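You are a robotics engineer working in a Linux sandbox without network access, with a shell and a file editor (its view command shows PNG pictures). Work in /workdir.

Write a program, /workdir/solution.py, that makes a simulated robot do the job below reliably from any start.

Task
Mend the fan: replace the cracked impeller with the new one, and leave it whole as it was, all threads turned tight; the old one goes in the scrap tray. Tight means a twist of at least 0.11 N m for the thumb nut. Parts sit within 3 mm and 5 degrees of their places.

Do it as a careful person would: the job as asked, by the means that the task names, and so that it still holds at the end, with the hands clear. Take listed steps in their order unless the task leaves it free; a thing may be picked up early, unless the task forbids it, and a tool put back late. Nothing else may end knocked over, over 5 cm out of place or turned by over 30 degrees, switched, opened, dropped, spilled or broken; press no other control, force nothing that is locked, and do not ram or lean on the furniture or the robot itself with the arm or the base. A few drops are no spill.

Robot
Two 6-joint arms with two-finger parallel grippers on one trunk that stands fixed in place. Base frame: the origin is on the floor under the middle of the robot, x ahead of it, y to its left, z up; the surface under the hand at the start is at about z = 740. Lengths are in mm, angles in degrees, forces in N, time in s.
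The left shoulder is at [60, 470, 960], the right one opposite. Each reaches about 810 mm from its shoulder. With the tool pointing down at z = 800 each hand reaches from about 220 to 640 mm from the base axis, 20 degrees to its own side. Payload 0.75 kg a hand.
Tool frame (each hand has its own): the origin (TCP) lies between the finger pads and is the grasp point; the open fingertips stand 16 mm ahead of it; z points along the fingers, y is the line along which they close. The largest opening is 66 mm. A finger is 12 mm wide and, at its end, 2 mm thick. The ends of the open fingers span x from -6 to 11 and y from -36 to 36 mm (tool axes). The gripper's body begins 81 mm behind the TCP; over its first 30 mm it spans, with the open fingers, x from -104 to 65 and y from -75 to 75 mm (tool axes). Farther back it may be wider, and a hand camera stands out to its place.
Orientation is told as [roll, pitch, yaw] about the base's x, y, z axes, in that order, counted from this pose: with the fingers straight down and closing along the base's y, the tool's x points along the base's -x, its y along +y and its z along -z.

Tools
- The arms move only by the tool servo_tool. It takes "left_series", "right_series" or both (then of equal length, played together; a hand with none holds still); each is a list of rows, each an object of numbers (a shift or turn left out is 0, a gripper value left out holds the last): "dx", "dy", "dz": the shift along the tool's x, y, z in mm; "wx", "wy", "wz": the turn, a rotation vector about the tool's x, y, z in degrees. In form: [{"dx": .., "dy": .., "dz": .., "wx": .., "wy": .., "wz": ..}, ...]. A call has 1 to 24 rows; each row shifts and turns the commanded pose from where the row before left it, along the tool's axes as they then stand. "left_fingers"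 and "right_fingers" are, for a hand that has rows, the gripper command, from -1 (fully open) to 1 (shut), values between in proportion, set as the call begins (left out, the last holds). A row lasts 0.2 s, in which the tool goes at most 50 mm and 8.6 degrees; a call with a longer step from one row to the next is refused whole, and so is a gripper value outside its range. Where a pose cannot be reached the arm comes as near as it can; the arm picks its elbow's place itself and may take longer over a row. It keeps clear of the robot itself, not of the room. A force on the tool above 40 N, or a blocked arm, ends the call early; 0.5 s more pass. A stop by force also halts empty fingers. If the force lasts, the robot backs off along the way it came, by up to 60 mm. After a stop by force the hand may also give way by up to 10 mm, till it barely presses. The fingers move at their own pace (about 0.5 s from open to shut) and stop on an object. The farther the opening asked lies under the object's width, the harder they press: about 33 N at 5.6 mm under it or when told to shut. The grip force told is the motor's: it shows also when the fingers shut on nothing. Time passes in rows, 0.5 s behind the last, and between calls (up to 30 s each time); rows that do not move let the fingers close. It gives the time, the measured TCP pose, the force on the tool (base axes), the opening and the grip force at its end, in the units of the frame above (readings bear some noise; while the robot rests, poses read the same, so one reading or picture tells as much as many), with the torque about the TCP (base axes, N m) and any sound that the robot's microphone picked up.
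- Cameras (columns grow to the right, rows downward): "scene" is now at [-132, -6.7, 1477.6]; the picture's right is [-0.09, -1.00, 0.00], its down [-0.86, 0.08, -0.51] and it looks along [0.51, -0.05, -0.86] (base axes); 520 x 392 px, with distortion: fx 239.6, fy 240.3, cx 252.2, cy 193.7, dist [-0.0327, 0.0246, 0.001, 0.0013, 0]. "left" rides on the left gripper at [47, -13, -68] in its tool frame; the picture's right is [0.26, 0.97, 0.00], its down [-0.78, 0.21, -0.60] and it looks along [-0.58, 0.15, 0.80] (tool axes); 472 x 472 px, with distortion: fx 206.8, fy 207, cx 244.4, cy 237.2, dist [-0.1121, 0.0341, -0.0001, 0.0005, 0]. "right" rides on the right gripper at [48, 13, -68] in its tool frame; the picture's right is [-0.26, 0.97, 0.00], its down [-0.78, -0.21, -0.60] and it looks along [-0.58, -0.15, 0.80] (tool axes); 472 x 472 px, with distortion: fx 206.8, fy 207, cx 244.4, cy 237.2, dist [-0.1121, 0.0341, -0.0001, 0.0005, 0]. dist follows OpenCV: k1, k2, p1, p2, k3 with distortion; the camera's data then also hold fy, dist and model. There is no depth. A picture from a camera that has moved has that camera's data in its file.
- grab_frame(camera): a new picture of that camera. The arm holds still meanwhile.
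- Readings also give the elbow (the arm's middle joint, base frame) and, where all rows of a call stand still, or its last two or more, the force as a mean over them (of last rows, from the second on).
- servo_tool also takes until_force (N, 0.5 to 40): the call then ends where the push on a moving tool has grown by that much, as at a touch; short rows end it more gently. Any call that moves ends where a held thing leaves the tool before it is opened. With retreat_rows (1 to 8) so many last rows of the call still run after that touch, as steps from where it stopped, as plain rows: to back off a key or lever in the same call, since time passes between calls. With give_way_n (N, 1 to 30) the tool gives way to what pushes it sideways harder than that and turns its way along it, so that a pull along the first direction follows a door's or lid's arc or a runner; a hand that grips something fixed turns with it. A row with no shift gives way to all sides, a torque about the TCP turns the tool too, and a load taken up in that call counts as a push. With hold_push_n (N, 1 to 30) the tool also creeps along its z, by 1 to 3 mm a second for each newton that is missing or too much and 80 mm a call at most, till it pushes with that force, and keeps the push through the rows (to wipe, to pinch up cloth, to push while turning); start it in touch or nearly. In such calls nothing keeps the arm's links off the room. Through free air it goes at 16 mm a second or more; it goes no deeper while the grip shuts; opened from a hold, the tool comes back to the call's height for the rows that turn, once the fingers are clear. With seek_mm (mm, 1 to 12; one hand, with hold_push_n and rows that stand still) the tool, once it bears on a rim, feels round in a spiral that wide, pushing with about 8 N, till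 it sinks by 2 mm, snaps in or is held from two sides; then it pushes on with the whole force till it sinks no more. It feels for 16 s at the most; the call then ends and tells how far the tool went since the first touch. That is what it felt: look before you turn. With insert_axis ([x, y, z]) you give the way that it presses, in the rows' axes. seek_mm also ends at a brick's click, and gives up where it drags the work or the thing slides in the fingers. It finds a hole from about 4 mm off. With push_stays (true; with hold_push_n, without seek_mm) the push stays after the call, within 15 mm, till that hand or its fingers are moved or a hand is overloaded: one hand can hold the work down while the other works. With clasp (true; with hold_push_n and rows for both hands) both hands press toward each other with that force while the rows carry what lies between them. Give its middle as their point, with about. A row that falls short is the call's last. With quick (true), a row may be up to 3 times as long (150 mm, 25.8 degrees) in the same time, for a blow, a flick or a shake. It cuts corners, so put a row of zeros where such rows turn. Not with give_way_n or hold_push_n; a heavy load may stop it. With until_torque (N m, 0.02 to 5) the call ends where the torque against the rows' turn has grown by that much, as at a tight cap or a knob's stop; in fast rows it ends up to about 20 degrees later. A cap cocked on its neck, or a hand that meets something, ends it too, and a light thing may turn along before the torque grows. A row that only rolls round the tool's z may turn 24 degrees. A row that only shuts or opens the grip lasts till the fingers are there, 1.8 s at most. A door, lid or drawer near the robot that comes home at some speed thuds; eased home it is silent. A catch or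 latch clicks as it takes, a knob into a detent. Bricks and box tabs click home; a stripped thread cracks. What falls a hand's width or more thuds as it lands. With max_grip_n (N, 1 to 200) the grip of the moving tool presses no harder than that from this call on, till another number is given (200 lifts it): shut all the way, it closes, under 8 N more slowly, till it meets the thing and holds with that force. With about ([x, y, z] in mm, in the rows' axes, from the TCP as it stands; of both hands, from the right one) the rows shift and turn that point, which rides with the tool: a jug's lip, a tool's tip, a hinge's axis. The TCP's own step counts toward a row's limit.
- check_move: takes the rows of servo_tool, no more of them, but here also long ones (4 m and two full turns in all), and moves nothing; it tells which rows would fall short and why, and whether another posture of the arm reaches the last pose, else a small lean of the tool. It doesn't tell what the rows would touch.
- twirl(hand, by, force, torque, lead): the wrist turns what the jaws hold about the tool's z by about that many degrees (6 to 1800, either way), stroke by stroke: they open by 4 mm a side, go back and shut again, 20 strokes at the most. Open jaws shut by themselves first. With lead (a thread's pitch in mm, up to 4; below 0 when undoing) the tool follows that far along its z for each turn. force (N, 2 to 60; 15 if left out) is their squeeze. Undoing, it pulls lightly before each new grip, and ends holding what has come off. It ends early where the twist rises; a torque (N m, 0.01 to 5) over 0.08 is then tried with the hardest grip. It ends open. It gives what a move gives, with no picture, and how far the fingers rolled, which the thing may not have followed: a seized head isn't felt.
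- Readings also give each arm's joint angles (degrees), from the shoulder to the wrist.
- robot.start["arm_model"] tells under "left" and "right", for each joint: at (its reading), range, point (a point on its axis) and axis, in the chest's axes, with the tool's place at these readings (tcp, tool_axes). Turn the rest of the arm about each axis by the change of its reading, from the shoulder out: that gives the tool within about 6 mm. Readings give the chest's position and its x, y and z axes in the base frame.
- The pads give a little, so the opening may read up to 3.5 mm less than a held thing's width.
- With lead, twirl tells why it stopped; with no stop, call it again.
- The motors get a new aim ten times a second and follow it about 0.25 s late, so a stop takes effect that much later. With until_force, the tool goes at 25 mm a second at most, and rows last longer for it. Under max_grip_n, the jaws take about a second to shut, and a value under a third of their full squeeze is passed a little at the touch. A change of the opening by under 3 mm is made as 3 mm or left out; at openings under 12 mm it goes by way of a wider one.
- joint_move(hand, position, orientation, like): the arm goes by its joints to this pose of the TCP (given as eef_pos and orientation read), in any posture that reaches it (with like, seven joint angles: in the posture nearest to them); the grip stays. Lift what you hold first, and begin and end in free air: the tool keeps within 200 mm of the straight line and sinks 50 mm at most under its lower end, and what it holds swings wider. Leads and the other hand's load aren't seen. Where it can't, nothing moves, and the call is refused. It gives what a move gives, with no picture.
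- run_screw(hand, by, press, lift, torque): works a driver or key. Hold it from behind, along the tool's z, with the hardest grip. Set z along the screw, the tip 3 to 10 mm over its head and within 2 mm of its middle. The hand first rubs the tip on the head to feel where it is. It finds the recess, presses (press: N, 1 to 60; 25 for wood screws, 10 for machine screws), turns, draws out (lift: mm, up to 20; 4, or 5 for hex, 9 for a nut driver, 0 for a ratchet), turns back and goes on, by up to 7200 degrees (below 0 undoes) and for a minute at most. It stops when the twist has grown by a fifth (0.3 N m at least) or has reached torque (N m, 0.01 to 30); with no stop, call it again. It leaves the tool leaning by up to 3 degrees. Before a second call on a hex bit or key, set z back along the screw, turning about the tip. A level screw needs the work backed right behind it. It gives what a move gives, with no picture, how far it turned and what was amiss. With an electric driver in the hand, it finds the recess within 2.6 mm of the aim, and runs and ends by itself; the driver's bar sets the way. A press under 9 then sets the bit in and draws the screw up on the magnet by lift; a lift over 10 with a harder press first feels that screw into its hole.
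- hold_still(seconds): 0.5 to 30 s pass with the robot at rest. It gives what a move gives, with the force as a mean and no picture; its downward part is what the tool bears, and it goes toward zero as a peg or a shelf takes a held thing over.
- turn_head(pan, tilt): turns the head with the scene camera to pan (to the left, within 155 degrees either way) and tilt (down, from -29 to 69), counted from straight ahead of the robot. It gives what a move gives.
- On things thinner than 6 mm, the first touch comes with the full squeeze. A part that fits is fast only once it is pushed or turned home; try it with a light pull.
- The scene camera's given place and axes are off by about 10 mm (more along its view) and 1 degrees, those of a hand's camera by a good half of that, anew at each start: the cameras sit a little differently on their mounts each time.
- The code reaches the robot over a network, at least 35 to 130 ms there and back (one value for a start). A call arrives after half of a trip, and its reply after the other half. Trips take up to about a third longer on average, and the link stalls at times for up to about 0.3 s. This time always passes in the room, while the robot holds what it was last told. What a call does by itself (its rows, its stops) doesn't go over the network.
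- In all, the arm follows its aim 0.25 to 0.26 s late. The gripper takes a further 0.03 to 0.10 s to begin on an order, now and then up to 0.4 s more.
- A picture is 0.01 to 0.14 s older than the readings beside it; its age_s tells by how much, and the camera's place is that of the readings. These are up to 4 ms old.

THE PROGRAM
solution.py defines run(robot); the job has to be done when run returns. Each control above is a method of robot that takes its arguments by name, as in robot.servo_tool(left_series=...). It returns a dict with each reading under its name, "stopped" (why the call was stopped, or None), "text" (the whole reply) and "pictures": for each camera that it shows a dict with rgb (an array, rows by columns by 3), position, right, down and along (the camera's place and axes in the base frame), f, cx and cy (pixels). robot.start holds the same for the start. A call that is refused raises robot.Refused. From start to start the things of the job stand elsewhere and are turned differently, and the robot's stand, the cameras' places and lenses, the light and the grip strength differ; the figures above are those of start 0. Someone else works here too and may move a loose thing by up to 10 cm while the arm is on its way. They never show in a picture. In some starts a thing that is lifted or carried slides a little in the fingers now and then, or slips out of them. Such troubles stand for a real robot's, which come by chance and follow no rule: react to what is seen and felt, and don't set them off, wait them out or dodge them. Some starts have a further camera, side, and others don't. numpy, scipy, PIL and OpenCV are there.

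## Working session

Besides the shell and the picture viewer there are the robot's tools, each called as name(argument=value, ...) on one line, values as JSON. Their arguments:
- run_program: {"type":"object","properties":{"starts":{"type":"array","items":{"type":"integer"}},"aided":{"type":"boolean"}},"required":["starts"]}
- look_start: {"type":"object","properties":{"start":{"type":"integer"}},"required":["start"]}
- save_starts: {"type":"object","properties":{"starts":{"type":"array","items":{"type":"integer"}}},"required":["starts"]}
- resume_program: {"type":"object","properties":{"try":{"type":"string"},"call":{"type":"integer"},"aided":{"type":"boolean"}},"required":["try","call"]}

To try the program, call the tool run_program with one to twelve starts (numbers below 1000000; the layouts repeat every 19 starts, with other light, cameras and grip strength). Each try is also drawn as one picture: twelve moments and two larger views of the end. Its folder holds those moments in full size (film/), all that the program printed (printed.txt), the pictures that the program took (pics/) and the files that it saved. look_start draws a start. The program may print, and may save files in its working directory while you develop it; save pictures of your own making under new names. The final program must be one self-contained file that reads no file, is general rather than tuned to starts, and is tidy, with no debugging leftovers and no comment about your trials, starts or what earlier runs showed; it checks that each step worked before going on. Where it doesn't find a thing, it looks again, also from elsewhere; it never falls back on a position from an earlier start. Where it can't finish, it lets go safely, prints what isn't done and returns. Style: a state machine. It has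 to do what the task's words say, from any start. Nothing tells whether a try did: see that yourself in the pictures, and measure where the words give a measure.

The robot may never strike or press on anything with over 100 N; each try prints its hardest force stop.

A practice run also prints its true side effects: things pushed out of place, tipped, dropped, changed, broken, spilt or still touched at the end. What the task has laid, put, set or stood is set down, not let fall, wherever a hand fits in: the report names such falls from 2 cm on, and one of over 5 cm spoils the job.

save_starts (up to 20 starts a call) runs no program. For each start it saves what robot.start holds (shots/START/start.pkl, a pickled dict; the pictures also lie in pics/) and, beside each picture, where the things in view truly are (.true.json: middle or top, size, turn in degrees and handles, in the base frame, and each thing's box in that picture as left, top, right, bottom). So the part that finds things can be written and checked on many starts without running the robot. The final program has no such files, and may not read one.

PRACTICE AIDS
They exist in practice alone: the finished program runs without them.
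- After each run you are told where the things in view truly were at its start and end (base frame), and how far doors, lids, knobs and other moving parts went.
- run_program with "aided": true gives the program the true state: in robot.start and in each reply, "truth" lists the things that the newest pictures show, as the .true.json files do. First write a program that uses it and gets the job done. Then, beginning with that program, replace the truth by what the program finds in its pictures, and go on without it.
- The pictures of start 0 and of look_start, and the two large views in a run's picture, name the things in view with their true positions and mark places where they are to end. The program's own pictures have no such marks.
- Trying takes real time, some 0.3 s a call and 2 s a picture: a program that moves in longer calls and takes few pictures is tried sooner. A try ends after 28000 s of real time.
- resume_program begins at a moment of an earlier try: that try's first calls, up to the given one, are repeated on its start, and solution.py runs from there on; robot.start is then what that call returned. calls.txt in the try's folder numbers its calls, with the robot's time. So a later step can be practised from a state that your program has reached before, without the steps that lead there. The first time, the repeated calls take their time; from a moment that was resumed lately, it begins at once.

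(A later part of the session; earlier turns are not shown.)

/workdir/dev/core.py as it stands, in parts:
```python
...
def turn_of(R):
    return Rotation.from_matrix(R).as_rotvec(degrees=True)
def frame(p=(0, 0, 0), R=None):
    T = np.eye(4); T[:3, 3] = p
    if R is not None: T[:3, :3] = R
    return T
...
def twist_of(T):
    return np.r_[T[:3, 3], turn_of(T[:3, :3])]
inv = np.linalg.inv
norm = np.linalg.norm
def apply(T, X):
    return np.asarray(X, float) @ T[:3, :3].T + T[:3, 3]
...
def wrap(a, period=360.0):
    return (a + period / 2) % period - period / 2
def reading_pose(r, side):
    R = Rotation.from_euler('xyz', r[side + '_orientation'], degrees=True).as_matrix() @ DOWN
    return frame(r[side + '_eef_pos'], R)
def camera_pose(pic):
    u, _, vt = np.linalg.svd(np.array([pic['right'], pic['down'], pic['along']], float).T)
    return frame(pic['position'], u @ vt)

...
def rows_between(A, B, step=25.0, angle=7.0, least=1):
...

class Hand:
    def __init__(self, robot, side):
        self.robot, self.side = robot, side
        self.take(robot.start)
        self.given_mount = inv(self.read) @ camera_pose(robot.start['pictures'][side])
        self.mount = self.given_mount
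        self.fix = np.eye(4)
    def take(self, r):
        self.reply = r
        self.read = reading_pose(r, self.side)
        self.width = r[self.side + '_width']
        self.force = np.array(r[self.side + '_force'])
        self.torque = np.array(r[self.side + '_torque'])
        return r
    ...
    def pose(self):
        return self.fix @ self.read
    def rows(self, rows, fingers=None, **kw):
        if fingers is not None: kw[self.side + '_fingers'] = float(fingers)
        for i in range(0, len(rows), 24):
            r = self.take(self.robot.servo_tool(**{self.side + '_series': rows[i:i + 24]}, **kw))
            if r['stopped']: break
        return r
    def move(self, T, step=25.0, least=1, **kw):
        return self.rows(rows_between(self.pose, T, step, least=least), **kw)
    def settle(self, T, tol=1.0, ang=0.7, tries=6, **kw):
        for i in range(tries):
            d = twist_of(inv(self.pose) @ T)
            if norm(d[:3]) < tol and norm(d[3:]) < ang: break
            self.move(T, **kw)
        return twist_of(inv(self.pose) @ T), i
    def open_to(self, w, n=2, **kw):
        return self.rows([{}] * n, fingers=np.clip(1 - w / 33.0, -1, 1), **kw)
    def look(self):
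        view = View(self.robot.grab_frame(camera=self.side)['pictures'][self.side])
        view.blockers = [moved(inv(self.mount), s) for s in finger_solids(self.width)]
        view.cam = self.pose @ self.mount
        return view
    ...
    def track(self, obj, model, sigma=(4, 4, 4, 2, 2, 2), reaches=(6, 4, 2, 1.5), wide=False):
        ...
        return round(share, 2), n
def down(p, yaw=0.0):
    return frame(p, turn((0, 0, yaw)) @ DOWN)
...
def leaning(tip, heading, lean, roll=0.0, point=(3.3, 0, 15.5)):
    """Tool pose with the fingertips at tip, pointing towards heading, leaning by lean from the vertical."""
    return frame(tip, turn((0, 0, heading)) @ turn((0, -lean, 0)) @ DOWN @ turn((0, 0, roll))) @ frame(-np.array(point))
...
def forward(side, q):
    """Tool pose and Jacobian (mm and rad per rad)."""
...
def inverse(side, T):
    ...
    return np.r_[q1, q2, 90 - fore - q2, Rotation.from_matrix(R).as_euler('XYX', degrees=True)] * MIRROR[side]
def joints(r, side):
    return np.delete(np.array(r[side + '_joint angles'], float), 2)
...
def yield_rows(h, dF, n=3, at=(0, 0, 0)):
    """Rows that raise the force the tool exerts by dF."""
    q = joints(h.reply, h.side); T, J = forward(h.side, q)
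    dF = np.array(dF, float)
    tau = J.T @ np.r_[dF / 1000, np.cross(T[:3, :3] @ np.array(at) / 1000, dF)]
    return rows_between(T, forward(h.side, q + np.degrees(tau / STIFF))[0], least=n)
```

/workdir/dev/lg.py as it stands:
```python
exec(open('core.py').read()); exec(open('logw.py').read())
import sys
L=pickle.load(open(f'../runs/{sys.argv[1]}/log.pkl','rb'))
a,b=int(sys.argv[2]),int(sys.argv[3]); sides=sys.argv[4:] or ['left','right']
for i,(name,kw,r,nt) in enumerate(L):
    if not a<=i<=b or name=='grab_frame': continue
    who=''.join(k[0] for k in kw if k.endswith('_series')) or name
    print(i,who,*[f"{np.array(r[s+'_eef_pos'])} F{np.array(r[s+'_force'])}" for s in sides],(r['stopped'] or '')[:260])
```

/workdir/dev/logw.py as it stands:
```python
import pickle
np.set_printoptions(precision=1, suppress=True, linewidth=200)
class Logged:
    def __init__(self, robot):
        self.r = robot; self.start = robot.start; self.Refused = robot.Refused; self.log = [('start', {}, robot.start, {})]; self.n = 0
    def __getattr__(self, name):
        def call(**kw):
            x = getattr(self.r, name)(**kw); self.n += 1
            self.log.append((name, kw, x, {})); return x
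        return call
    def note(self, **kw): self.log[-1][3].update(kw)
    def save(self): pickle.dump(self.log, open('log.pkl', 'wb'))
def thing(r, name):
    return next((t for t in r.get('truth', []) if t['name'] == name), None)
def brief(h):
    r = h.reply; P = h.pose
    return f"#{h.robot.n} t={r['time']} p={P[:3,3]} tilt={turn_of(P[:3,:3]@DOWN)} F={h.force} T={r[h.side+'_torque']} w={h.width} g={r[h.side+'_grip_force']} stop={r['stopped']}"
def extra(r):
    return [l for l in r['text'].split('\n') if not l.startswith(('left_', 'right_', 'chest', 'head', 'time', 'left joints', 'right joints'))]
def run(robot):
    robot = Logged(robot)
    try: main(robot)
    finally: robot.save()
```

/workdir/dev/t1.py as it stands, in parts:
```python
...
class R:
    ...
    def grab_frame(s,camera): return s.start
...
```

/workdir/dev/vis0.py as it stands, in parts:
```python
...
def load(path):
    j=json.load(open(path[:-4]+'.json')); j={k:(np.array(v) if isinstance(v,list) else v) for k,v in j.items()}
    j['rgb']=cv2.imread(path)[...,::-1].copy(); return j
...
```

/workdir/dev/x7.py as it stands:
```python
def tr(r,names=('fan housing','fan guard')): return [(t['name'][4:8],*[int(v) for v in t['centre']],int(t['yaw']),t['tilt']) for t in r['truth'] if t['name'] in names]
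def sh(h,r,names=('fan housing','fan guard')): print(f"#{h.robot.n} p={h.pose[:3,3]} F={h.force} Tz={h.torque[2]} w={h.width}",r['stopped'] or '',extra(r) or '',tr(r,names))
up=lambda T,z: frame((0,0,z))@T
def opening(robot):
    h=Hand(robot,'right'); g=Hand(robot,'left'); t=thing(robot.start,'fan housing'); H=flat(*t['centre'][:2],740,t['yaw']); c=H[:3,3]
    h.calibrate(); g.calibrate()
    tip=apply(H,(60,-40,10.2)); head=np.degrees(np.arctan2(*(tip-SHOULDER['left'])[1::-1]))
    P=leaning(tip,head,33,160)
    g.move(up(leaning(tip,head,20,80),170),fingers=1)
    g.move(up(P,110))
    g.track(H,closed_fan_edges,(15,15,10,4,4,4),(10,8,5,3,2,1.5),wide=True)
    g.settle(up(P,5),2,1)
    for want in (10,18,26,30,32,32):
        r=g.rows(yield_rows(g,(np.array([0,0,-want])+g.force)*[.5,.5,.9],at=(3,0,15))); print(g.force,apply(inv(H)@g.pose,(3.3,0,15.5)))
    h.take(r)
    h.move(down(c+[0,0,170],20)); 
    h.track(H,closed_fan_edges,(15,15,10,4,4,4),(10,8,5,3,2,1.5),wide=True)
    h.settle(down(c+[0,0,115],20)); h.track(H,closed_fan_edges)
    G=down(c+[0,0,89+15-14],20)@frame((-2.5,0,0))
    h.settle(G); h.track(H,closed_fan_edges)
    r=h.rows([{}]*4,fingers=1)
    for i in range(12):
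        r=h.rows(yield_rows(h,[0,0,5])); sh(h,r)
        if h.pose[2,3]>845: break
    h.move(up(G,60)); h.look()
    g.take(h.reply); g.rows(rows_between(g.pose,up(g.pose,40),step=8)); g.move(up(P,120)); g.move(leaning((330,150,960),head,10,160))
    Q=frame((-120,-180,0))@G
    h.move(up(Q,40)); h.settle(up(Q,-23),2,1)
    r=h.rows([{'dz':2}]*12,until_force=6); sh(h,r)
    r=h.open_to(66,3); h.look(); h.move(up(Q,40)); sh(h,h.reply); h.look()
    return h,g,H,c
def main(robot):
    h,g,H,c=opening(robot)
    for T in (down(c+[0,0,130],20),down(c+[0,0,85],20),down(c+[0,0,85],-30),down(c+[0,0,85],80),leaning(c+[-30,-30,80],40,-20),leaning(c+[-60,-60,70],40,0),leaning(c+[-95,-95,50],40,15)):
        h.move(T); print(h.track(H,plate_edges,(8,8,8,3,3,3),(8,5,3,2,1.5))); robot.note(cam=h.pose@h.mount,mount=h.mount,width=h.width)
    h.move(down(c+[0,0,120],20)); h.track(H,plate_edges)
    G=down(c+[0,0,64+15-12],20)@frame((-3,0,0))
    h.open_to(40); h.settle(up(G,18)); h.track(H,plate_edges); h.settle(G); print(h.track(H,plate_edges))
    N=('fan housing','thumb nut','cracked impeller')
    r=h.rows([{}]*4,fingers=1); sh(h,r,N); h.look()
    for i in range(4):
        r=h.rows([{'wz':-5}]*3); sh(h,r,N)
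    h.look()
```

View /tmp/m.png

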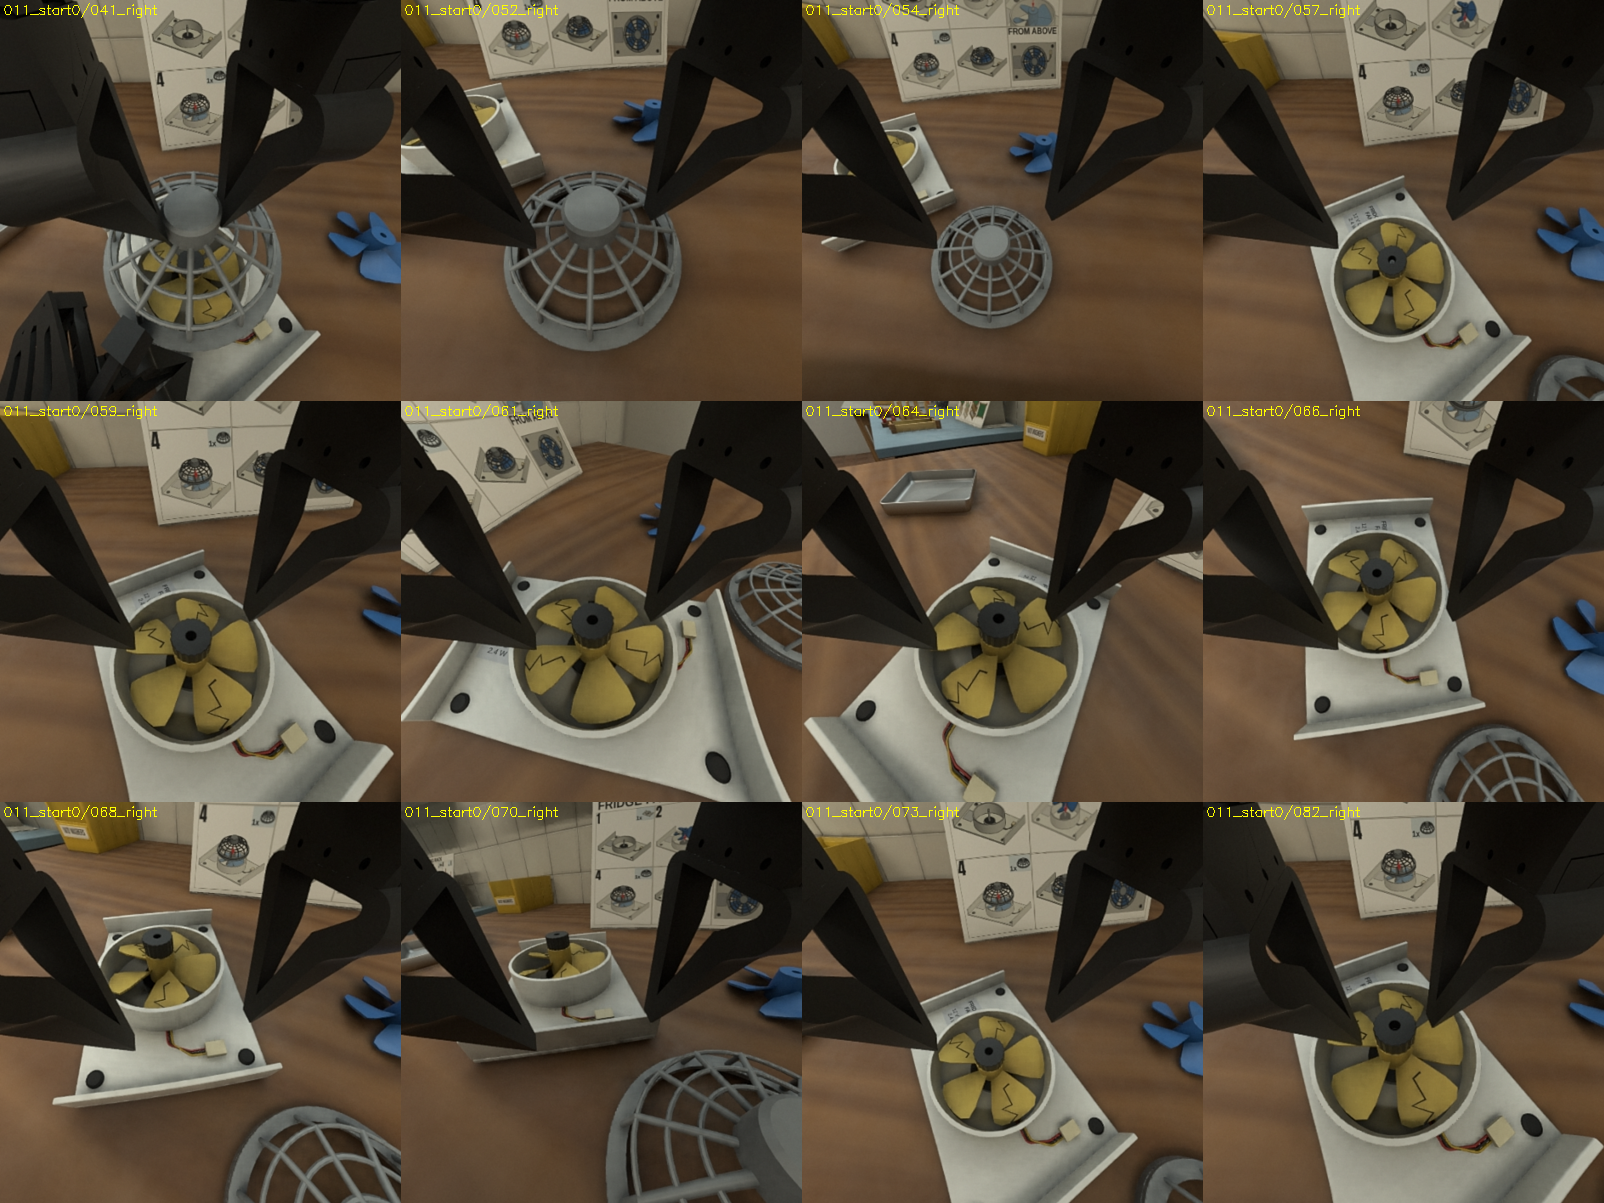

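```bash
cd /workdir/dev; python3 - <<'E'
s=open('x7.py').read()
s=s[:s.index('def main')]
s=s.replace("""def sh(h,r,names=('fan housing','fan guard')): print(f"#{h.robot.n} p={h.pose[:3,3]} F={h.force} Tz={h.torque[2]} w={h.width}",r['stopped'] or '',extra(r) or '',tr(r,names))""",
"""def sh(h,r,names=('fan housing','fan guard')): print(f"#{h.robot.n} t={r['time']} p={h.pose[:3,3]} F={h.force} Tz={h.torque[2]} w={h.width}",[e[:330] for e in extra(r)] or '',tr(r,names))""")
s=s.replace("; print(g.force,apply(inv(H)@g.pose,(3.3,0,15.5)))","").replace("r=h.rows(yield_rows(h,[0,0,5])); sh(h,r)","r=h.rows(yield_rows(h,[0,0,5]))").replace("until_force=6); sh(h,r)","until_force=6)").replace("sh(h,h.reply); ","")
s=s.replace("""g.take(h.reply); g.rows(rows_between(g.pose,up(g.pose,40),step=8)); g.move(up(P,120)); g.move(leaning((330,150,960),head,10,160))""",
"""g.take(h.reply); g.rows(yield_rows(g,g.force)); g.move(up(P,20))
    P=leaning(apply(H,(75,-62,10.2)),head,33,160); g.move(up(P,20)); g.settle(up(P,5),2,1)
    for want in (10,18,20):
        r=g.rows(yield_rows(g,(np.array([0,0,-want])+g.force)*[.5,.5,.9],at=(3,0,15)))
    h.take(r)""")
open('op.py','w').write(s)
E
cat > x8.py <<'E'
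def main(robot):
    h,g,H,c=opening(robot)
    h.move(down(c+[0,0,120],20)); h.track(H,plate_edges,(8,8,8,3,3,3),(8,5,3,2,1.5))
    G=down(c+[0,0,64+15-11],20)
    h.open_to(40); h.settle(up(G,18)); h.track(H,plate_edges); h.settle(G); print(h.track(H,plate_edges))
    N=('fan housing','thumb nut','cracked impeller')
    r=h.rows([{}]*4,fingers=1); sh(h,r,N); h.look()
    for i in range(4):
        r=h.rows([{'wz':-5}]*3); sh(h,r,N)
    h.look()
    for i in range(3):
        r=h.take(robot.twirl(hand='right',by=-360,force=15,lead=-1.0)); sh(h,r,N); h.look(); robot.grab_frame(camera='scene')
E
cat core.py logw.py op.py x8.py > ../solution.py
```

```text
(no output)
```

run_program(starts=[0], aided=true)

```text
start 0: the program ran to its end; ended at 263 s after 85 calls; force stops 0; side effects: none; picture: runs/012_start0/film.png
truly, at the start (base frame, mm): fan housing middle [441.0, -162.0, 768.0], turned -146.0 degrees; new impeller middle [499.0, -401.0, 756.0], turned -47.0 degrees; thumb nut middle [441.0, -162.0, 797.0], turned -146.0 degrees; fan guard middle [441.0, -162.0, 801.0], turned -146.0 degrees; cracked impeller middle [440.0, -163.0, 774.0], turned -146.0 degrees; fan scrap top [470.0, 188.0, 744.0], turned -116.0 degrees; scrap tray middle [470.0, 188.0, 752.0], turned -116.0 degrees
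truly, at the end (base frame, mm): fan housing middle [440.0, -170.0, 768.0], turned -56.0 degrees; new impeller middle [499.0, -401.0, 756.0], turned -47.0 degrees; thumb nut middle [440.0, -170.0, 798.0], turned -162.0 degrees; fan guard middle [314.0, -336.0, 768.0], turned -146.0 degrees; cracked impeller middle [440.0, -171.0, 774.0], turned -55.0 degrees; fan scrap top [470.0, 188.0, 744.0], turned -116.0 degrees; scrap tray middle [470.0, 188.0, 752.0], turned -116.0 degrees; leaflet middle [826.0, -255.0, 873.0], turned -73.0 degrees
(np.float64(0.72), 57)
#70 t=72.2 p=[ 442.8 -162.   808.2] F=[-2.8  0.1 -0.9] Tz=-0.02 w=22.9  [('hous', 442, -162, 768, -146, 0), ('b nu', 442, -162, 797, -146, 0), ('ked ', 440, -163, 774, -146, 0)]
#72 t=73.5 p=[ 443.2 -161.8  808.2] F=[-1.7 -1.4  0. ] Tz=-0.15 w=22.9  [('hous', 442, -162, 768, -146, 0), ('b nu', 442, -162, 797, -132, 0), ('ked ', 441, -163, 774, -146, 0)]
#73 t=74.7 p=[ 443.6 -161.6  808.2] F=[1.3 1.7 0. ] Tz=-0.05 w=22.9  [('hous', 443, -162, 768, -144, 0), ('b nu', 443, -162, 797, -116, 0), ('ked ', 442, -163, 774, -144, 0)]
#74 t=75.8 p=[ 443.4 -161.5  808.2] F=[ 0.  -0.8  0.7] Tz=0.02 w=22.9  [('hous', 443, -162, 768, -144, 0), ('b nu', 443, -162, 797, -101, 0), ('ked ', 442, -164, 774, -142, 0)]
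#75 t=77.0 p=[ 443.  -162.2  808.3] F=[-2.4 -2.9  0.1] Tz=-0.05 w=22.9  [('hous', 443, -163, 768, -144, 0), ('b nu', 443, -163, 797, -85, 0), ('ked ', 441, -164, 774, -142, 0)]
#77 t=147.3 p=[ 445.5 -165.1  793.5] F=[ 2.4  2.5 -0.3] Tz=-0.03 w=66.0 ['fingers rolled: -338.0', 'strokes: 4'] [('hous', 444, -166, 768, -54, 0), ('b nu', 444, -166, 798, -161, 0), ('ked ', 444, -164, 774, 99, 0)]
#80 t=189.5 p=[ 443.4 -165.2  794.2] F=[ 2.1  1.1 -0.9] Tz=-0.02 w=59.2 ['fingers rolled: -360.0', 'strokes: 3'] [('hous', 443, -166, 768, -54, 0), ('b nu', 443, -166, 798, -161, 0), ('ked ', 442, -167, 774, -117, 0)]
#83 t=262.6 p=[ 444.5 -170.4  794.9] F=[ 3.1  1.8 -1.2] Tz=-0.03 w=65.7 ['fingers rolled: -360.0', 'strokes: 5'] [('hous', 440, -170, 768, -56, 0), ('b nu', 440, -170, 798, -162, 0), ('ked ', 440, -171, 774, -55, 0)]
```

View /workdir/runs/012_start0/film.png

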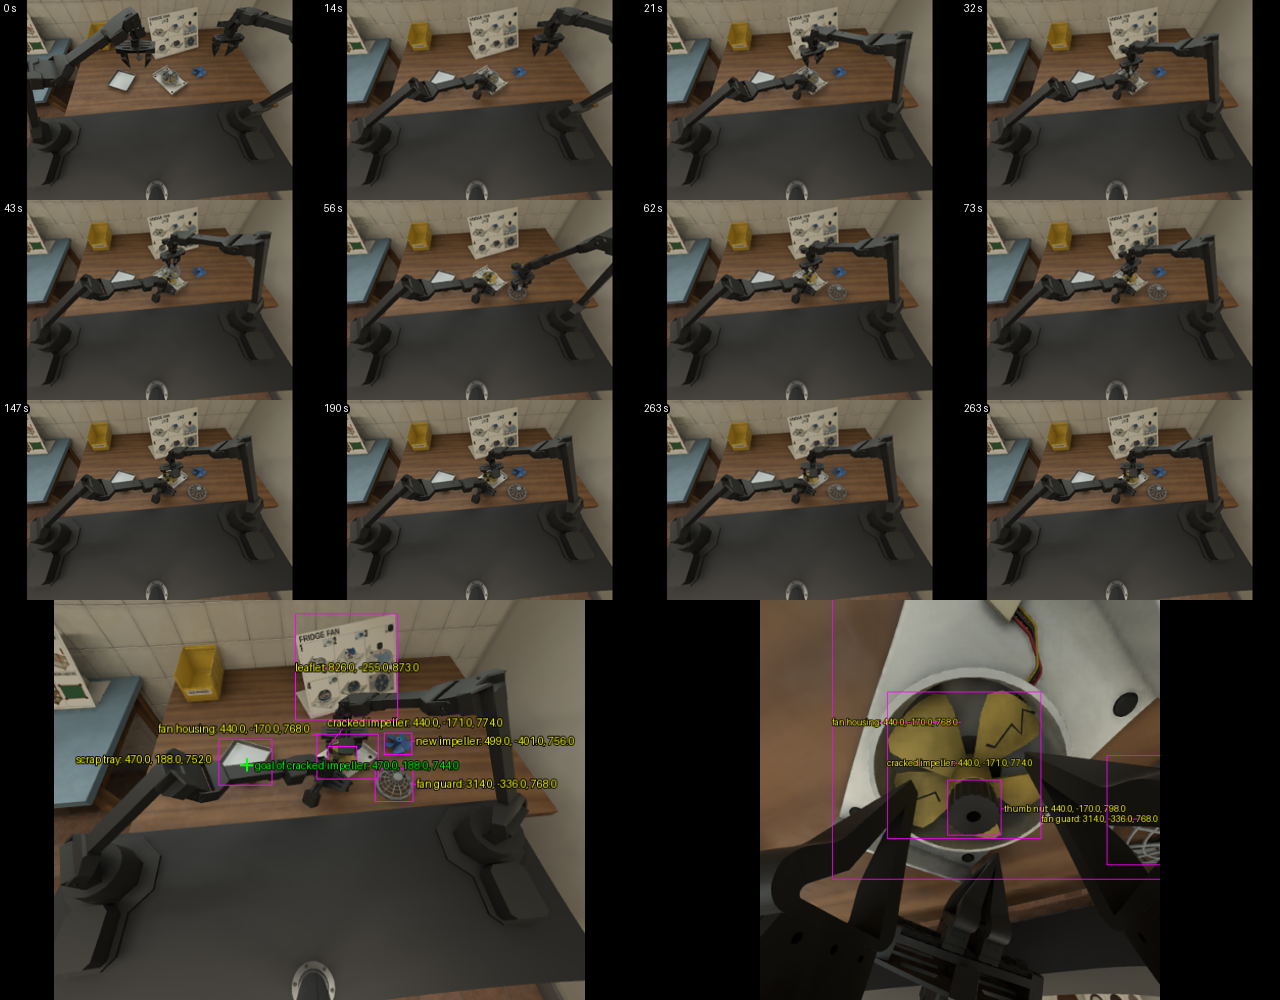

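```bash
cd /workdir/dev; python3 lg.py 012_start0 54 85 | cut -c1-200
```

```text
55 r [ 332.4 -147.4  766.1] F[-1.4  2.2  0.6] [ 440.5 -157.   867.7] F[-2.5 -2.3  0.9] 
56 r [ 332.4 -147.4  766.1] F[0.6 1.7 2.1] [ 443.6 -155.8  826.4] F[0.2 1.4 2.4] 
57 r [ 332.4 -147.4  766.1] F[-0.2  2.4  0.7] [ 442.1 -160.4  821.9] F[0.1 0.5 1.3] 
58 r [ 332.4 -147.4  766.1] F[-0.4  1.5  0.7] [ 439.9 -162.8  819.4] F[1.9 2.5 0.3] 
59 r [ 332.4 -147.4  766.1] F[-0.8  1.   0.7] [ 438.7 -163.5  819.5] F[-2.5 -1.6 -0.8] 
60 r [ 332.4 -147.4  766.1] F[0.4 1.7 0.2] [ 440.3 -162.3  819.6] F[ 0.4  0.3 -1.3] 
61 r [ 332.4 -147.4  766.1] F[-0.7  1.5  1.2] [ 441.6 -161.3  822.9] F[-0.8 -1.7 -1.7] 
63 r [ 332.4 -147.4  766.1] F[-0.6  1.1  1.1] [ 443.7 -156.1  817.1] F[-0.6 -0.9  0.2] 
64 r [ 332.4 -147.4  766.1] F[-0.3  0.6  1.3] [ 441.8 -157.6  805.3] F[ 0.  -0.7  1. ] 
65 r [ 332.4 -147.4  766.1] F[-0.6  1.4  1.4] [ 439.  -160.   802.5] F[1.3 1.2 0.9] 
66 r [ 332.4 -147.4  766.1] F[-0.9  1.7  1.3] [ 437.7 -160.9  802.3] F[-2.4 -2.1  1.1] 
67 r [ 332.4 -147.4  766.1] F[-1.   1.1  1.5] [ 439.7 -161.1  803.4] F[-1.4 -1.5 -0.4] 
68 r [ 332.4 -147.4  766.1] F[-1.2  1.4  1.4] [ 441.8 -159.9  805.5] F[-0.5 -0.8  0. ] 
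70 r [ 332.4 -147.5  766.1] F[0.3 0.9 0.4] [ 442.1 -159.6  805.7] F[-2.8  0.1 -0.9] 
72 r [ 332.3 -147.6  765.8] F[ 0.4  0.2 -0.3] [ 442.5 -159.4  805.8] F[-1.7 -1.4  0. ] 
73 r [ 332.3 -147.6  765.8] F[-0.3 -0.1  0. ] [ 442.9 -159.2  805.8] F[1.3 1.7 0. ] 
74 r [ 332.4 -147.7  765.8] F[0.  0.1 0. ] [ 442.7 -159.1  805.8] F[ 0.  -0.8  0.7] 
75 r [ 332.4 -147.7  765.8] F[-0.3  0.8  1.2] [ 442.3 -159.8  805.9] F[-2.4 -2.9  0.1] 
77 twirl [ 332.4 -148.   765.9] F[-0.1  0.   0.5] [ 445.2 -162.9  791.2] F[ 2.4  2.5 -0.3] 
80 twirl [ 332.4 -148.   765.7] F[-0.2 -1.   0.3] [ 443.  -162.9  791.8] F[ 2.1  1.1 -0.9] 
83 twirl [ 332.4 -147.9  765.6] F[-0.7  0.4 -0.6] [ 443.9 -168.2  792.6] F[ 3.1  1.8 -1.2] 
```

```bash
cd /workdir/dev; python3 lg.py 012_start0 29 44 left | cut -c1-200; cat > q1.py <<'E'
exec(open('core.py').read()); exec(open('logw.py').read())
np.set_printoptions(precision=2)
import sys
L=pickle.load(open('../runs/011_start0/log.pkl','rb'))
last=None
for i,(name,kw,r,nt) in enumerate(L):
    if name!='grab_frame': last=r; continue
    if 'cam' in nt:
        t=thing(last,'fan housing'); 
        true=nt['cam']@inv(nt['mount']); read=reading_pose(last,'right')
        q=inverse('right',read)
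        print(i,'q',q,'dq',inverse('right',true)-q,'dp',true[:3,3]-read[:3,3],'dR',turn_of(true[:3,:3]@read[:3,:3].T),t['centre'],t['yaw'])
E
python3 q1.py
```

```text
29 r [ 358.4 -157.   764.7] F[ 1.3 -2.2 35.4] 
30 r [ 358.4 -157.   764.7] F[ 0.5 -1.9 35.4] 
31 r [ 358.4 -156.9  764.8] F[ 0.2  0.6 36.6] 
32 r [ 358.5 -156.8  764.7] F[ 2.6 -4.3 33.7] 
33 r [ 358.5 -156.8  764.7] F[ 1.2 -4.  33.1] 
35 l [ 355.9 -161.7  772.6] F[-3.   6.9  0.8] 
36 l [ 354.9 -159.7  774.1] F[ 2.5 -6.3 -1.8] 
37 l [ 335.3 -145.8  779.3] F[ 4.3 -9.3 -2.4] 
38 l [ 335.9 -150.3  781.7] F[ 3.  -5.5 -0.4] 
39 l [ 332.9 -149.7  773.8] F[-2.4  5.4  2.1] 
40 l [ 332.4 -149.   769. ] F[-1.4  5.1  2. ] 
41 l [ 332.3 -148.4  766.7] F[ 0.7 -2.7 14. ] 
42 l [ 332.3 -148.1  766.4] F[ 1.2 -4.3 15.7] 
43 l [ 332.5 -147.4  765.6] F[ 0.4 -0.6 20.7] 
44 r [ 332.5 -147.4  765.6] F[ 0.5 -0.5 19.8] 
48 q [39.67 31.73 79.4  -1.83 67.42 23.07] dq [-1.12  0.95 -2.29  1.54  2.95 -4.83] dp [ 3.29 -3.38  2.95] dR [-0.01  2.17  3.12] [440.0, -160.0, 768.0] -147.0
50 q [39.83 35.55 82.79 -1.81 59.51 23.73] dq [-1.13  0.49 -1.56  1.65  2.42 -4.96] dp [ 2.7  -3.95  2.84] dR [0.11 1.93 3.03] [440.0, -160.0, 768.0] -147.0
52 q [40.29 36.34 82.97 -1.55 59.57 74.25] dq [-1.06  0.11 -0.69  1.4   1.46 -4.74] dp [ 2.1  -4.52  2.12] dR [0.29 1.47 2.99] [440.0, -160.0, 768.0] -147.0
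54 q [ 40.26  36.34  83.1   -1.55  60.19 -35.88] dq [-1.09  0.59 -1.63  1.4   2.62 -4.77] dp [ 2.58 -4.4   2.43] dR [-0.09  2.05  2.97] [440.0, -160.0, 768.0] -147.0
56 q [39.4  41.79 72.35 -0.67 83.81  2.35] dq [-0.99  0.99 -2.37  0.94  3.15 -4.46] dp [ 3.02 -3.52  4.38] dR [0.67 2.83 2.84] [440.0, -160.0, 768.0] -147.0
58 q [ 39.49  24.7  105.66  -2.52  49.46   4.33] dq [-1.33  0.27 -1.36  1.39  2.61 -5.03] dp [ 3.15 -5.03  3.46] dR [-0.2   1.95  2.74] [440.0, -160.0, 768.0] -147.0
60 q [ 39.33  13.33 131.45  -4.94  18.02   6.06] dq [-1.85 -0.51 -0.93  4.26  3.21 -8.14] dp [ 2.42 -7.16  3.73] dR [-1.11  1.53  2.42] [440.0, -160.0, 768.0] -147.0
```

```bash
cd /workdir/dev; python3 - <<'E'
exec(open('core.py').read()); exec(open('logw.py').read())
L=pickle.load(open('../runs/012_start0/log.pkl','rb'))
for i,(name,kw,r,nt) in enumerate(L):
    if 43<=i<=56 and name!='grab_frame':
        print(i,r['time'],{k:(len(v) if isinstance(v,list) else v) for k,v in kw.items()},r['left_eef_pos'],r['left_force'],r['left_torque'],r['left_joint angles'],r['left_grip_force'],[(t['centre'],t['tilt']) for t in r['truth'] if t['name']=='fan housing'])
print(L[77][2]['text'])
E
```

```text
43 47.7 {'left_series': 3} [332.5, -147.4, 765.6] [0.4, -0.6, 20.7] [0.12, 0.03, 0.0] [65.9, 60.2, 0.0, 54.9, 1.8, 30.3, -156.9] 24.5 [([441.0, -161.0, 768.0], 0)]
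44 50.0 {'right_series': 9} [332.5, -147.4, 765.6] [0.5, -0.5, 19.8] [-0.01, 0.04, -0.04] [65.9, 60.2, 0.0, 55.0, 1.9, 30.2, -156.9] 24.1 [([441.0, -161.0, 768.0], 0)]
45 51.2 {'right_series': 3} [332.5, -147.4, 765.6] [-0.4, -0.3, 19.1] [0.04, 0.03, -0.04] [65.9, 60.2, 0.0, 55.0, 1.9, 30.2, -156.9] 23.7 [([441.0, -161.0, 768.0], 0)]
46 52.0 {'right_series': 1} [332.5, -147.4, 765.6] [-0.6, -0.5, 19.9] [0.03, 0.01, 0.0] [65.9, 60.2, 0.0, 55.0, 1.9, 30.1, -156.9] 24.0 [([441.0, -161.0, 768.0], 0)]
47 52.9 {'right_series': 1} [332.5, -147.4, 765.6] [1.3, -0.3, 19.6] [0.0, 0.05, -0.04] [65.9, 60.2, 0.0, 55.1, 1.9, 30.1, -156.9] 23.8 [([441.0, -161.0, 768.0], 0)]
48 54.4 {'right_series': 12, 'until_force': 6} [332.4, -147.3, 766.0] [-1.6, 3.3, 3.1] [0.05, 0.08, -0.01] [65.9, 60.1, 0.0, 55.2, 1.8, 30.1, -156.8] 23.9 [([441.0, -161.0, 768.0], 0)]
49 55.8 {'right_series': 3, 'right_fingers': -1.0} [332.4, -147.4, 766.1] [-0.8, 3.6, 2.3] [0.05, 0.03, 0.01] [65.9, 60.1, 0.0, 55.2, 1.7, 30.1, -156.8] 24.0 [([441.0, -161.0, 768.0], 0)]
51 57.1 {'right_series': 3} [332.4, -147.4, 766.1] [-0.4, 2.9, 1.5] [0.02, 0.06, 0.0] [65.9, 60.1, 0.0, 55.2, 1.7, 30.1, -156.8] 23.8 [([441.0, -161.0, 768.0], 0)]
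53 59.5 {'right_series': 9} [332.4, -147.4, 766.1] [-0.7, 1.1, 1.1] [0.02, 0.06, -0.02] [65.9, 60.1, 0.0, 55.2, 1.7, 30.1, -156.8] 24.3 [([441.0, -161.0, 768.0], 0)]
55 60.8 {'right_series': 2, 'right_fingers': -0.21212121212121215} [332.4, -147.4, 766.1] [-1.4, 2.2, 0.6] [0.03, 0.05, -0.02] [65.9, 60.1, 0.0, 55.2, 1.7, 30.1, -156.8] 23.7 [([441.0, -161.0, 768.0], 0)]
56 61.8 {'right_series': 2} [332.4, -147.4, 766.1] [0.6, 1.7, 2.1] [0.01, 0.05, -0.02] [65.9, 60.1, 0.0, 55.2, 1.7, 30.1, -156.8] 24.0 [([441.0, -161.0, 768.0], 0)]
time: 147.3
left_eef_pos: [332.4, -148.0, 765.9]
left_orientation: [16.9, 31.0, 143.2]
left_force: [-0.1, 0.0, 0.5]
left_mean force: [0.03, -0.18, 0.29]
left_torque: [0.02, 0.01, -0.01]
left_width: 0.0
left_grip_force: 24.1
left_joint angles: [66.0, 60.1, 0.0, 55.1, 1.6, 29.9, -156.8]
left_elbow: [178.0, 204.9, 1058.1]
right_eef_pos: [445.2, -162.9, 791.2]
right_orientation: [1.4, 2.2, -175.1]
right_force: [2.4, 2.5, -0.3]
right_mean force: [2.72, 2.19, -0.2]
right_torque: [-0.04, 0.09, -0.03]
right_width: 66.0
right_grip_force: 0.0
right_joint angles: [39.5, 39.5, 0.0, 83.3, -2.9, 56.1, -143.8]
right_elbow: [243.1, -318.9, 1153.0]
chest position: [-0.2, 0.0, 959.8]
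chest axes: [[1.0, 0.0, 0.0], [0.0, 1.0, 0.0], [0.0, 0.0, 1.0]]
head pan, tilt: [-5.1, 59.2]
fingers rolled: -338.0
strokes: 4
```

```bash
cd /workdir/dev; python3 - <<'E'
s=open('core.py').read()
a=s.index('class Hand:'); b=s.index('def down(p')
open('core2.py','w').write(s[:a]+s[b:s.index('def joints(r')])
E
cat > arm.py <<'E'
STIFF = np.array([100.0, 250.0, 270.0, 20.0, 110.0, 9.0])
PLAY = np.array([0.3, 0.65, 0.45, 0.3, 0.3, 0.3])
ROW_KEYS = ('dx', 'dy', 'dz', 'wx', 'wy', 'wz')
def tool_at(side, q):
    return forward(side, q)[0]
def joints_for(side, T, roll=0.0):
    q = inverse(side, T)
    q[5] = roll + wrap(q[5] - roll)
    return q
class Arm:
    def __init__(self, robot, side):
        self.robot, self.side = robot, side
        self.q = np.zeros(6)
        self.take(robot.start)
        self.aim = self.q.copy()
        self.given_mount = inv(self.read) @ camera_pose(robot.start['pictures'][side])
        self.mount = self.given_mount
        self.offset = np.zeros(6)
        self.offset_cov = np.diag([1.0, 1.0, 1.0, 2.5, 2.5, 3.0]) ** 2
        self.band = np.c_[np.zeros(6), PLAY]
        self.band_cov = np.tile(np.diag([0.5, 0.2]) ** 2, (6, 1, 1))
    def take(self, r):
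        self.reply = r
        self.read = reading_pose(r, self.side)
        self.q = joints_for(self.side, self.read, r[self.side + '_joint angles'][-1])
        self.width = r[self.side + '_width']
        self.force = np.array(r[self.side + '_force'])
        self.torque = np.array(r[self.side + '_torque'])
        return r
    @property
    def pose(self):
        return tool_at(self.side, self.q + self.offset)
    def send(self, aims, fingers=None, **kw):
        if fingers is not None: kw[self.side + '_fingers'] = float(fingers)
        poses = [tool_at(self.side, q) for q in [self.aim, *aims]]
        rows = [dict(zip(ROW_KEYS, map(float, twist_of(inv(a) @ b)))) for a, b in zip(poses, poses[1:])]
        for i in range(0, len(rows), 24):
            r = self.take(self.robot.servo_tool(**{self.side + '_series': rows[i:i + 24]}, **kw))
            if r['stopped']:
                self.aim = self.q.copy(); self.band_cov[:, 0, 0] += 0.1
                return False
        self.aim = aims[-1]
        return True
    def path(self, T, step=25.0, least=1):
        here = self.pose
        start = self.q + self.offset
        goal = joints_for(self.side, T)
        swing = np.degrees(np.arccos(np.clip(here[:3, 2] @ T[:3, 2], -1, 1)))
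        spin = abs(goal - start)[[0, 3, 5]].sum()
        n = int(np.ceil(max(least, norm(T[:3, 3] - here[:3, 3]) / step, min(swing + spin, norm(turn_of(here[:3, :3].T @ T[:3, :3])) + (spin if spin > 170 else 0)) / 6.0)))
        out = []
        for t in np.arange(1, n + 1) / n:
            axis = here[:3, 2] + t * (T[:3, 2] - here[:3, 2])
            R = Rotation.align_vectors([axis], [here[:3, 2]])[0].as_matrix() @ here[:3, :3]
            q = inverse(self.side, frame(here[:3, 3] + t * (T[:3, 3] - here[:3, 3]), R))
            q[5] = start[5] + t * (goal[5] - start[5])
            out.append(q - self.offset)
        return out
    def follow(self, path, learn=True, rest=1, **kw):
        before, q = self.q.copy(), self.q.copy()
        lead, way, aims = self.aim - self.q, np.zeros(6), []
        for goal in path:
            moving = abs(goal - q) > 0.03
            way[moving] = np.sign(goal - q)[moving]
            lead[moving] = (self.band[:, 0] + way * self.band[:, 1])[moving]
            q[moving] = goal[moving]
            aims.append(q + lead)
        done = self.send(aims + aims[-1:] * rest, **kw)
        went = norm(self.q - before)
        self.band_cov += np.diag([0.02 + 0.01 * went, 0.01 + 0.003 * went]) ** 2
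        if done and learn:
            for j in np.flatnonzero(way):
                h = np.array([1.0, way[j]])
                gain = self.band_cov[j] @ h / (h @ self.band_cov[j] @ h + 0.04 ** 2)
                self.band[j] += gain * (self.aim[j] - self.q[j] - h @ self.band[j])
                self.band_cov[j] -= np.outer(gain, h @ self.band_cov[j])
            self.band[:, 1] = np.clip(self.band[:, 1], 0.02, 1.5)
        self.way = way
        return done
    def move(self, T, step=25.0, least=2, **kw):
        return self.follow(self.path(T, step, least), **kw)
E
cat > x9.py <<'E'
def main(robot):
    rng=np.random.default_rng(0)
    g=Arm(robot,'left'); g.move(down((300,300,1000)))
    h=Arm(robot,'right'); C=down((380,-100,900),20)
    h.move(C); h.move(C); E=[]
    for k in range(14):
        s=(3,10,30)[k%3]
        T=frame(rng.normal(size=3)*s*[1,1,.5])@C if k<9 else frame((0,0,30 if k%2 else 0))@C
        e=[]
        for i in range(3):
            h.move(T,step=8); d=twist_of(inv(T)@h.pose); e.append(d)
            robot.note(aim=h.aim.copy(),q=h.q.copy(),way=h.way.copy(),band=h.band.copy(),goal=joints_for('right',T))
        E.append(e)
    E=np.array(E); print(norm(E[...,:3],axis=2).T); print(norm(E[...,3:],axis=2).mean(0)); print(h.band.T*10)
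E
cat core2.py arm.py logw.py x9.py > ../solution.py
```

```text
(no output)
```

run_program(starts=[0,1,2], aided=true)

```text
start 0: the program ran to its end; ended at 63 s after 45 calls; force stops 0; side effects: none; picture: runs/013_start0/film.png
truly, at the start (base frame, mm): fan housing middle [441.0, -162.0, 768.0], turned -146.0 degrees; new impeller middle [499.0, -401.0, 756.0], turned -47.0 degrees; thumb nut middle [441.0, -162.0, 797.0], turned -146.0 degrees; fan guard middle [441.0, -162.0, 801.0], turned -146.0 degrees; cracked impeller middle [440.0, -163.0, 774.0], turned -146.0 degrees; fan scrap top [470.0, 188.0, 744.0], turned -116.0 degrees; scrap tray middle [470.0, 188.0, 752.0], turned -116.0 degrees
truly, at the end (base frame, mm): fan housing middle [441.0, -162.0, 768.0], turned -146.0 degrees; new impeller middle [499.0, -401.0, 756.0], turned -47.0 degrees; thumb nut middle [441.0, -162.0, 797.0], turned -146.0 degrees; fan guard middle [441.0, -162.0, 801.0], turned -146.0 degrees; cracked impeller middle [440.0, -163.0, 774.0], turned -146.0 degrees; fan scrap top [470.0, 188.0, 744.0], turned -116.0 degrees; scrap tray middle [470.0, 188.0, 752.0], turned -116.0 degrees
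[[1.  1.4 2.6 4.2 0.9 1.7 1.6 1.1 1.6 2.6 0.9 0.9 2.1 0.9]
 [0.5 3.4 1.8 0.8 0.8 1.1 1.1 1.  1.1 1.5 0.9 1.  2.4 1.5]
 [1.4 1.  4.6 1.5 0.4 0.6 0.5 0.6 1.1 1.9 1.2 0.4 0.8 0.9]]
[0.2 0.2 0.3]
[[-2.6 -5.6 -3.2  6.   2.9 -4. ]
 [ 1.6  8.8  4.6  1.5  0.6  0.6]]

start 1: the program ran to its end; ended at 63 s after 45 calls; force stops 0; side effects: none; picture: runs/013_start1/film.png
truly, at the start (base frame, mm): fan housing middle [473.0, -42.0, 768.0], turned -67.0 degrees; new impeller middle [517.0, -302.0, 756.0], turned 33.0 degrees; thumb nut middle [473.0, -42.0, 797.0], turned -67.0 degrees; fan guard middle [473.0, -42.0, 801.0], turned -67.0 degrees; cracked impeller middle [474.0, -44.0, 774.0], turned -67.0 degrees; fan scrap top [384.0, 333.0, 744.0], turned -124.0 degrees; scrap tray middle [384.0, 333.0, 752.0], turned -124.0 degrees
truly, at the end (base frame, mm): fan housing middle [473.0, -42.0, 768.0], turned -67.0 degrees; new impeller middle [517.0, -302.0, 756.0], turned 33.0 degrees; thumb nut middle [473.0, -42.0, 797.0], turned -67.0 degrees; fan guard middle [473.0, -42.0, 801.0], turned -67.0 degrees; cracked impeller middle [474.0, -44.0, 774.0], turned -67.0 degrees; fan scrap top [384.0, 333.0, 744.0], turned -124.0 degrees; scrap tray middle [384.0, 333.0, 752.0], turned -124.0 degrees
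[[2.8 2.1 2.2 1.4 1.6 0.6 1.  1.5 0.8 1.7 1.9 1.1 0.3 1.3]
 [2.1 2.3 1.6 4.3 1.4 0.7 0.4 1.4 0.5 0.7 1.1 0.8 1.3 3.9]
 [0.5 0.6 3.3 1.  1.1 0.7 1.4 1.4 1.8 0.7 1.6 0.9 0.9 1.1]]
[0.2 0.3 0.2]
[[-1.  -6.1  1.6  2.2 -0.4 -2.6]
 [ 1.6  8.3  3.1  0.8  0.7  0.8]]

start 2: the program ran to its end; ended at 61 s after 45 calls; force stops 0; side effects: none; picture: runs/013_start2/film.png
truly, at the start (base frame, mm): fan housing middle [406.0, -72.0, 768.0], turned -103.0 degrees; new impeller middle [605.0, -328.0, 756.0], turned -45.0 degrees; thumb nut middle [406.0, -72.0, 797.0], turned -103.0 degrees; fan guard middle [406.0, -72.0, 801.0], turned -103.0 degrees; cracked impeller middle [406.0, -74.0, 774.0], turned -103.0 degrees; fan scrap top [441.0, 309.0, 744.0], turned -59.0 degrees
truly, at the end (base frame, mm): fan housing middle [406.0, -72.0, 768.0], turned -103.0 degrees; new impeller middle [605.0, -328.0, 756.0], turned -45.0 degrees; thumb nut middle [406.0, -72.0, 797.0], turned -103.0 degrees; fan guard middle [406.0, -72.0, 801.0], turned -103.0 degrees; cracked impeller middle [406.0, -74.0, 774.0], turned -103.0 degrees; fan scrap top [441.0, 309.0, 744.0], turned -59.0 degrees; scrap tray middle [441.0, 309.0, 752.0], turned -59.0 degrees
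[[3.  1.7 1.1 1.  1.7 0.4 0.8 2.4 1.5 1.5 1.6 0.9 2.7 1.4]
 [0.9 1.4 1.8 1.4 3.2 1.4 0.8 0.9 1.4 1.2 1.9 1.8 0.8 0.3]
 [1.3 2.1 0.6 0.8 1.6 0.5 0.7 1.4 1.1 0.6 1.7 2.  0.6 0.3]]
[0.3 0.2 0.2]
[[-0.4 -4.7  2.4  1.8 -2.3 -0.7]
 [ 1.3  8.1  3.6  1.6  1.   0.4]]
```

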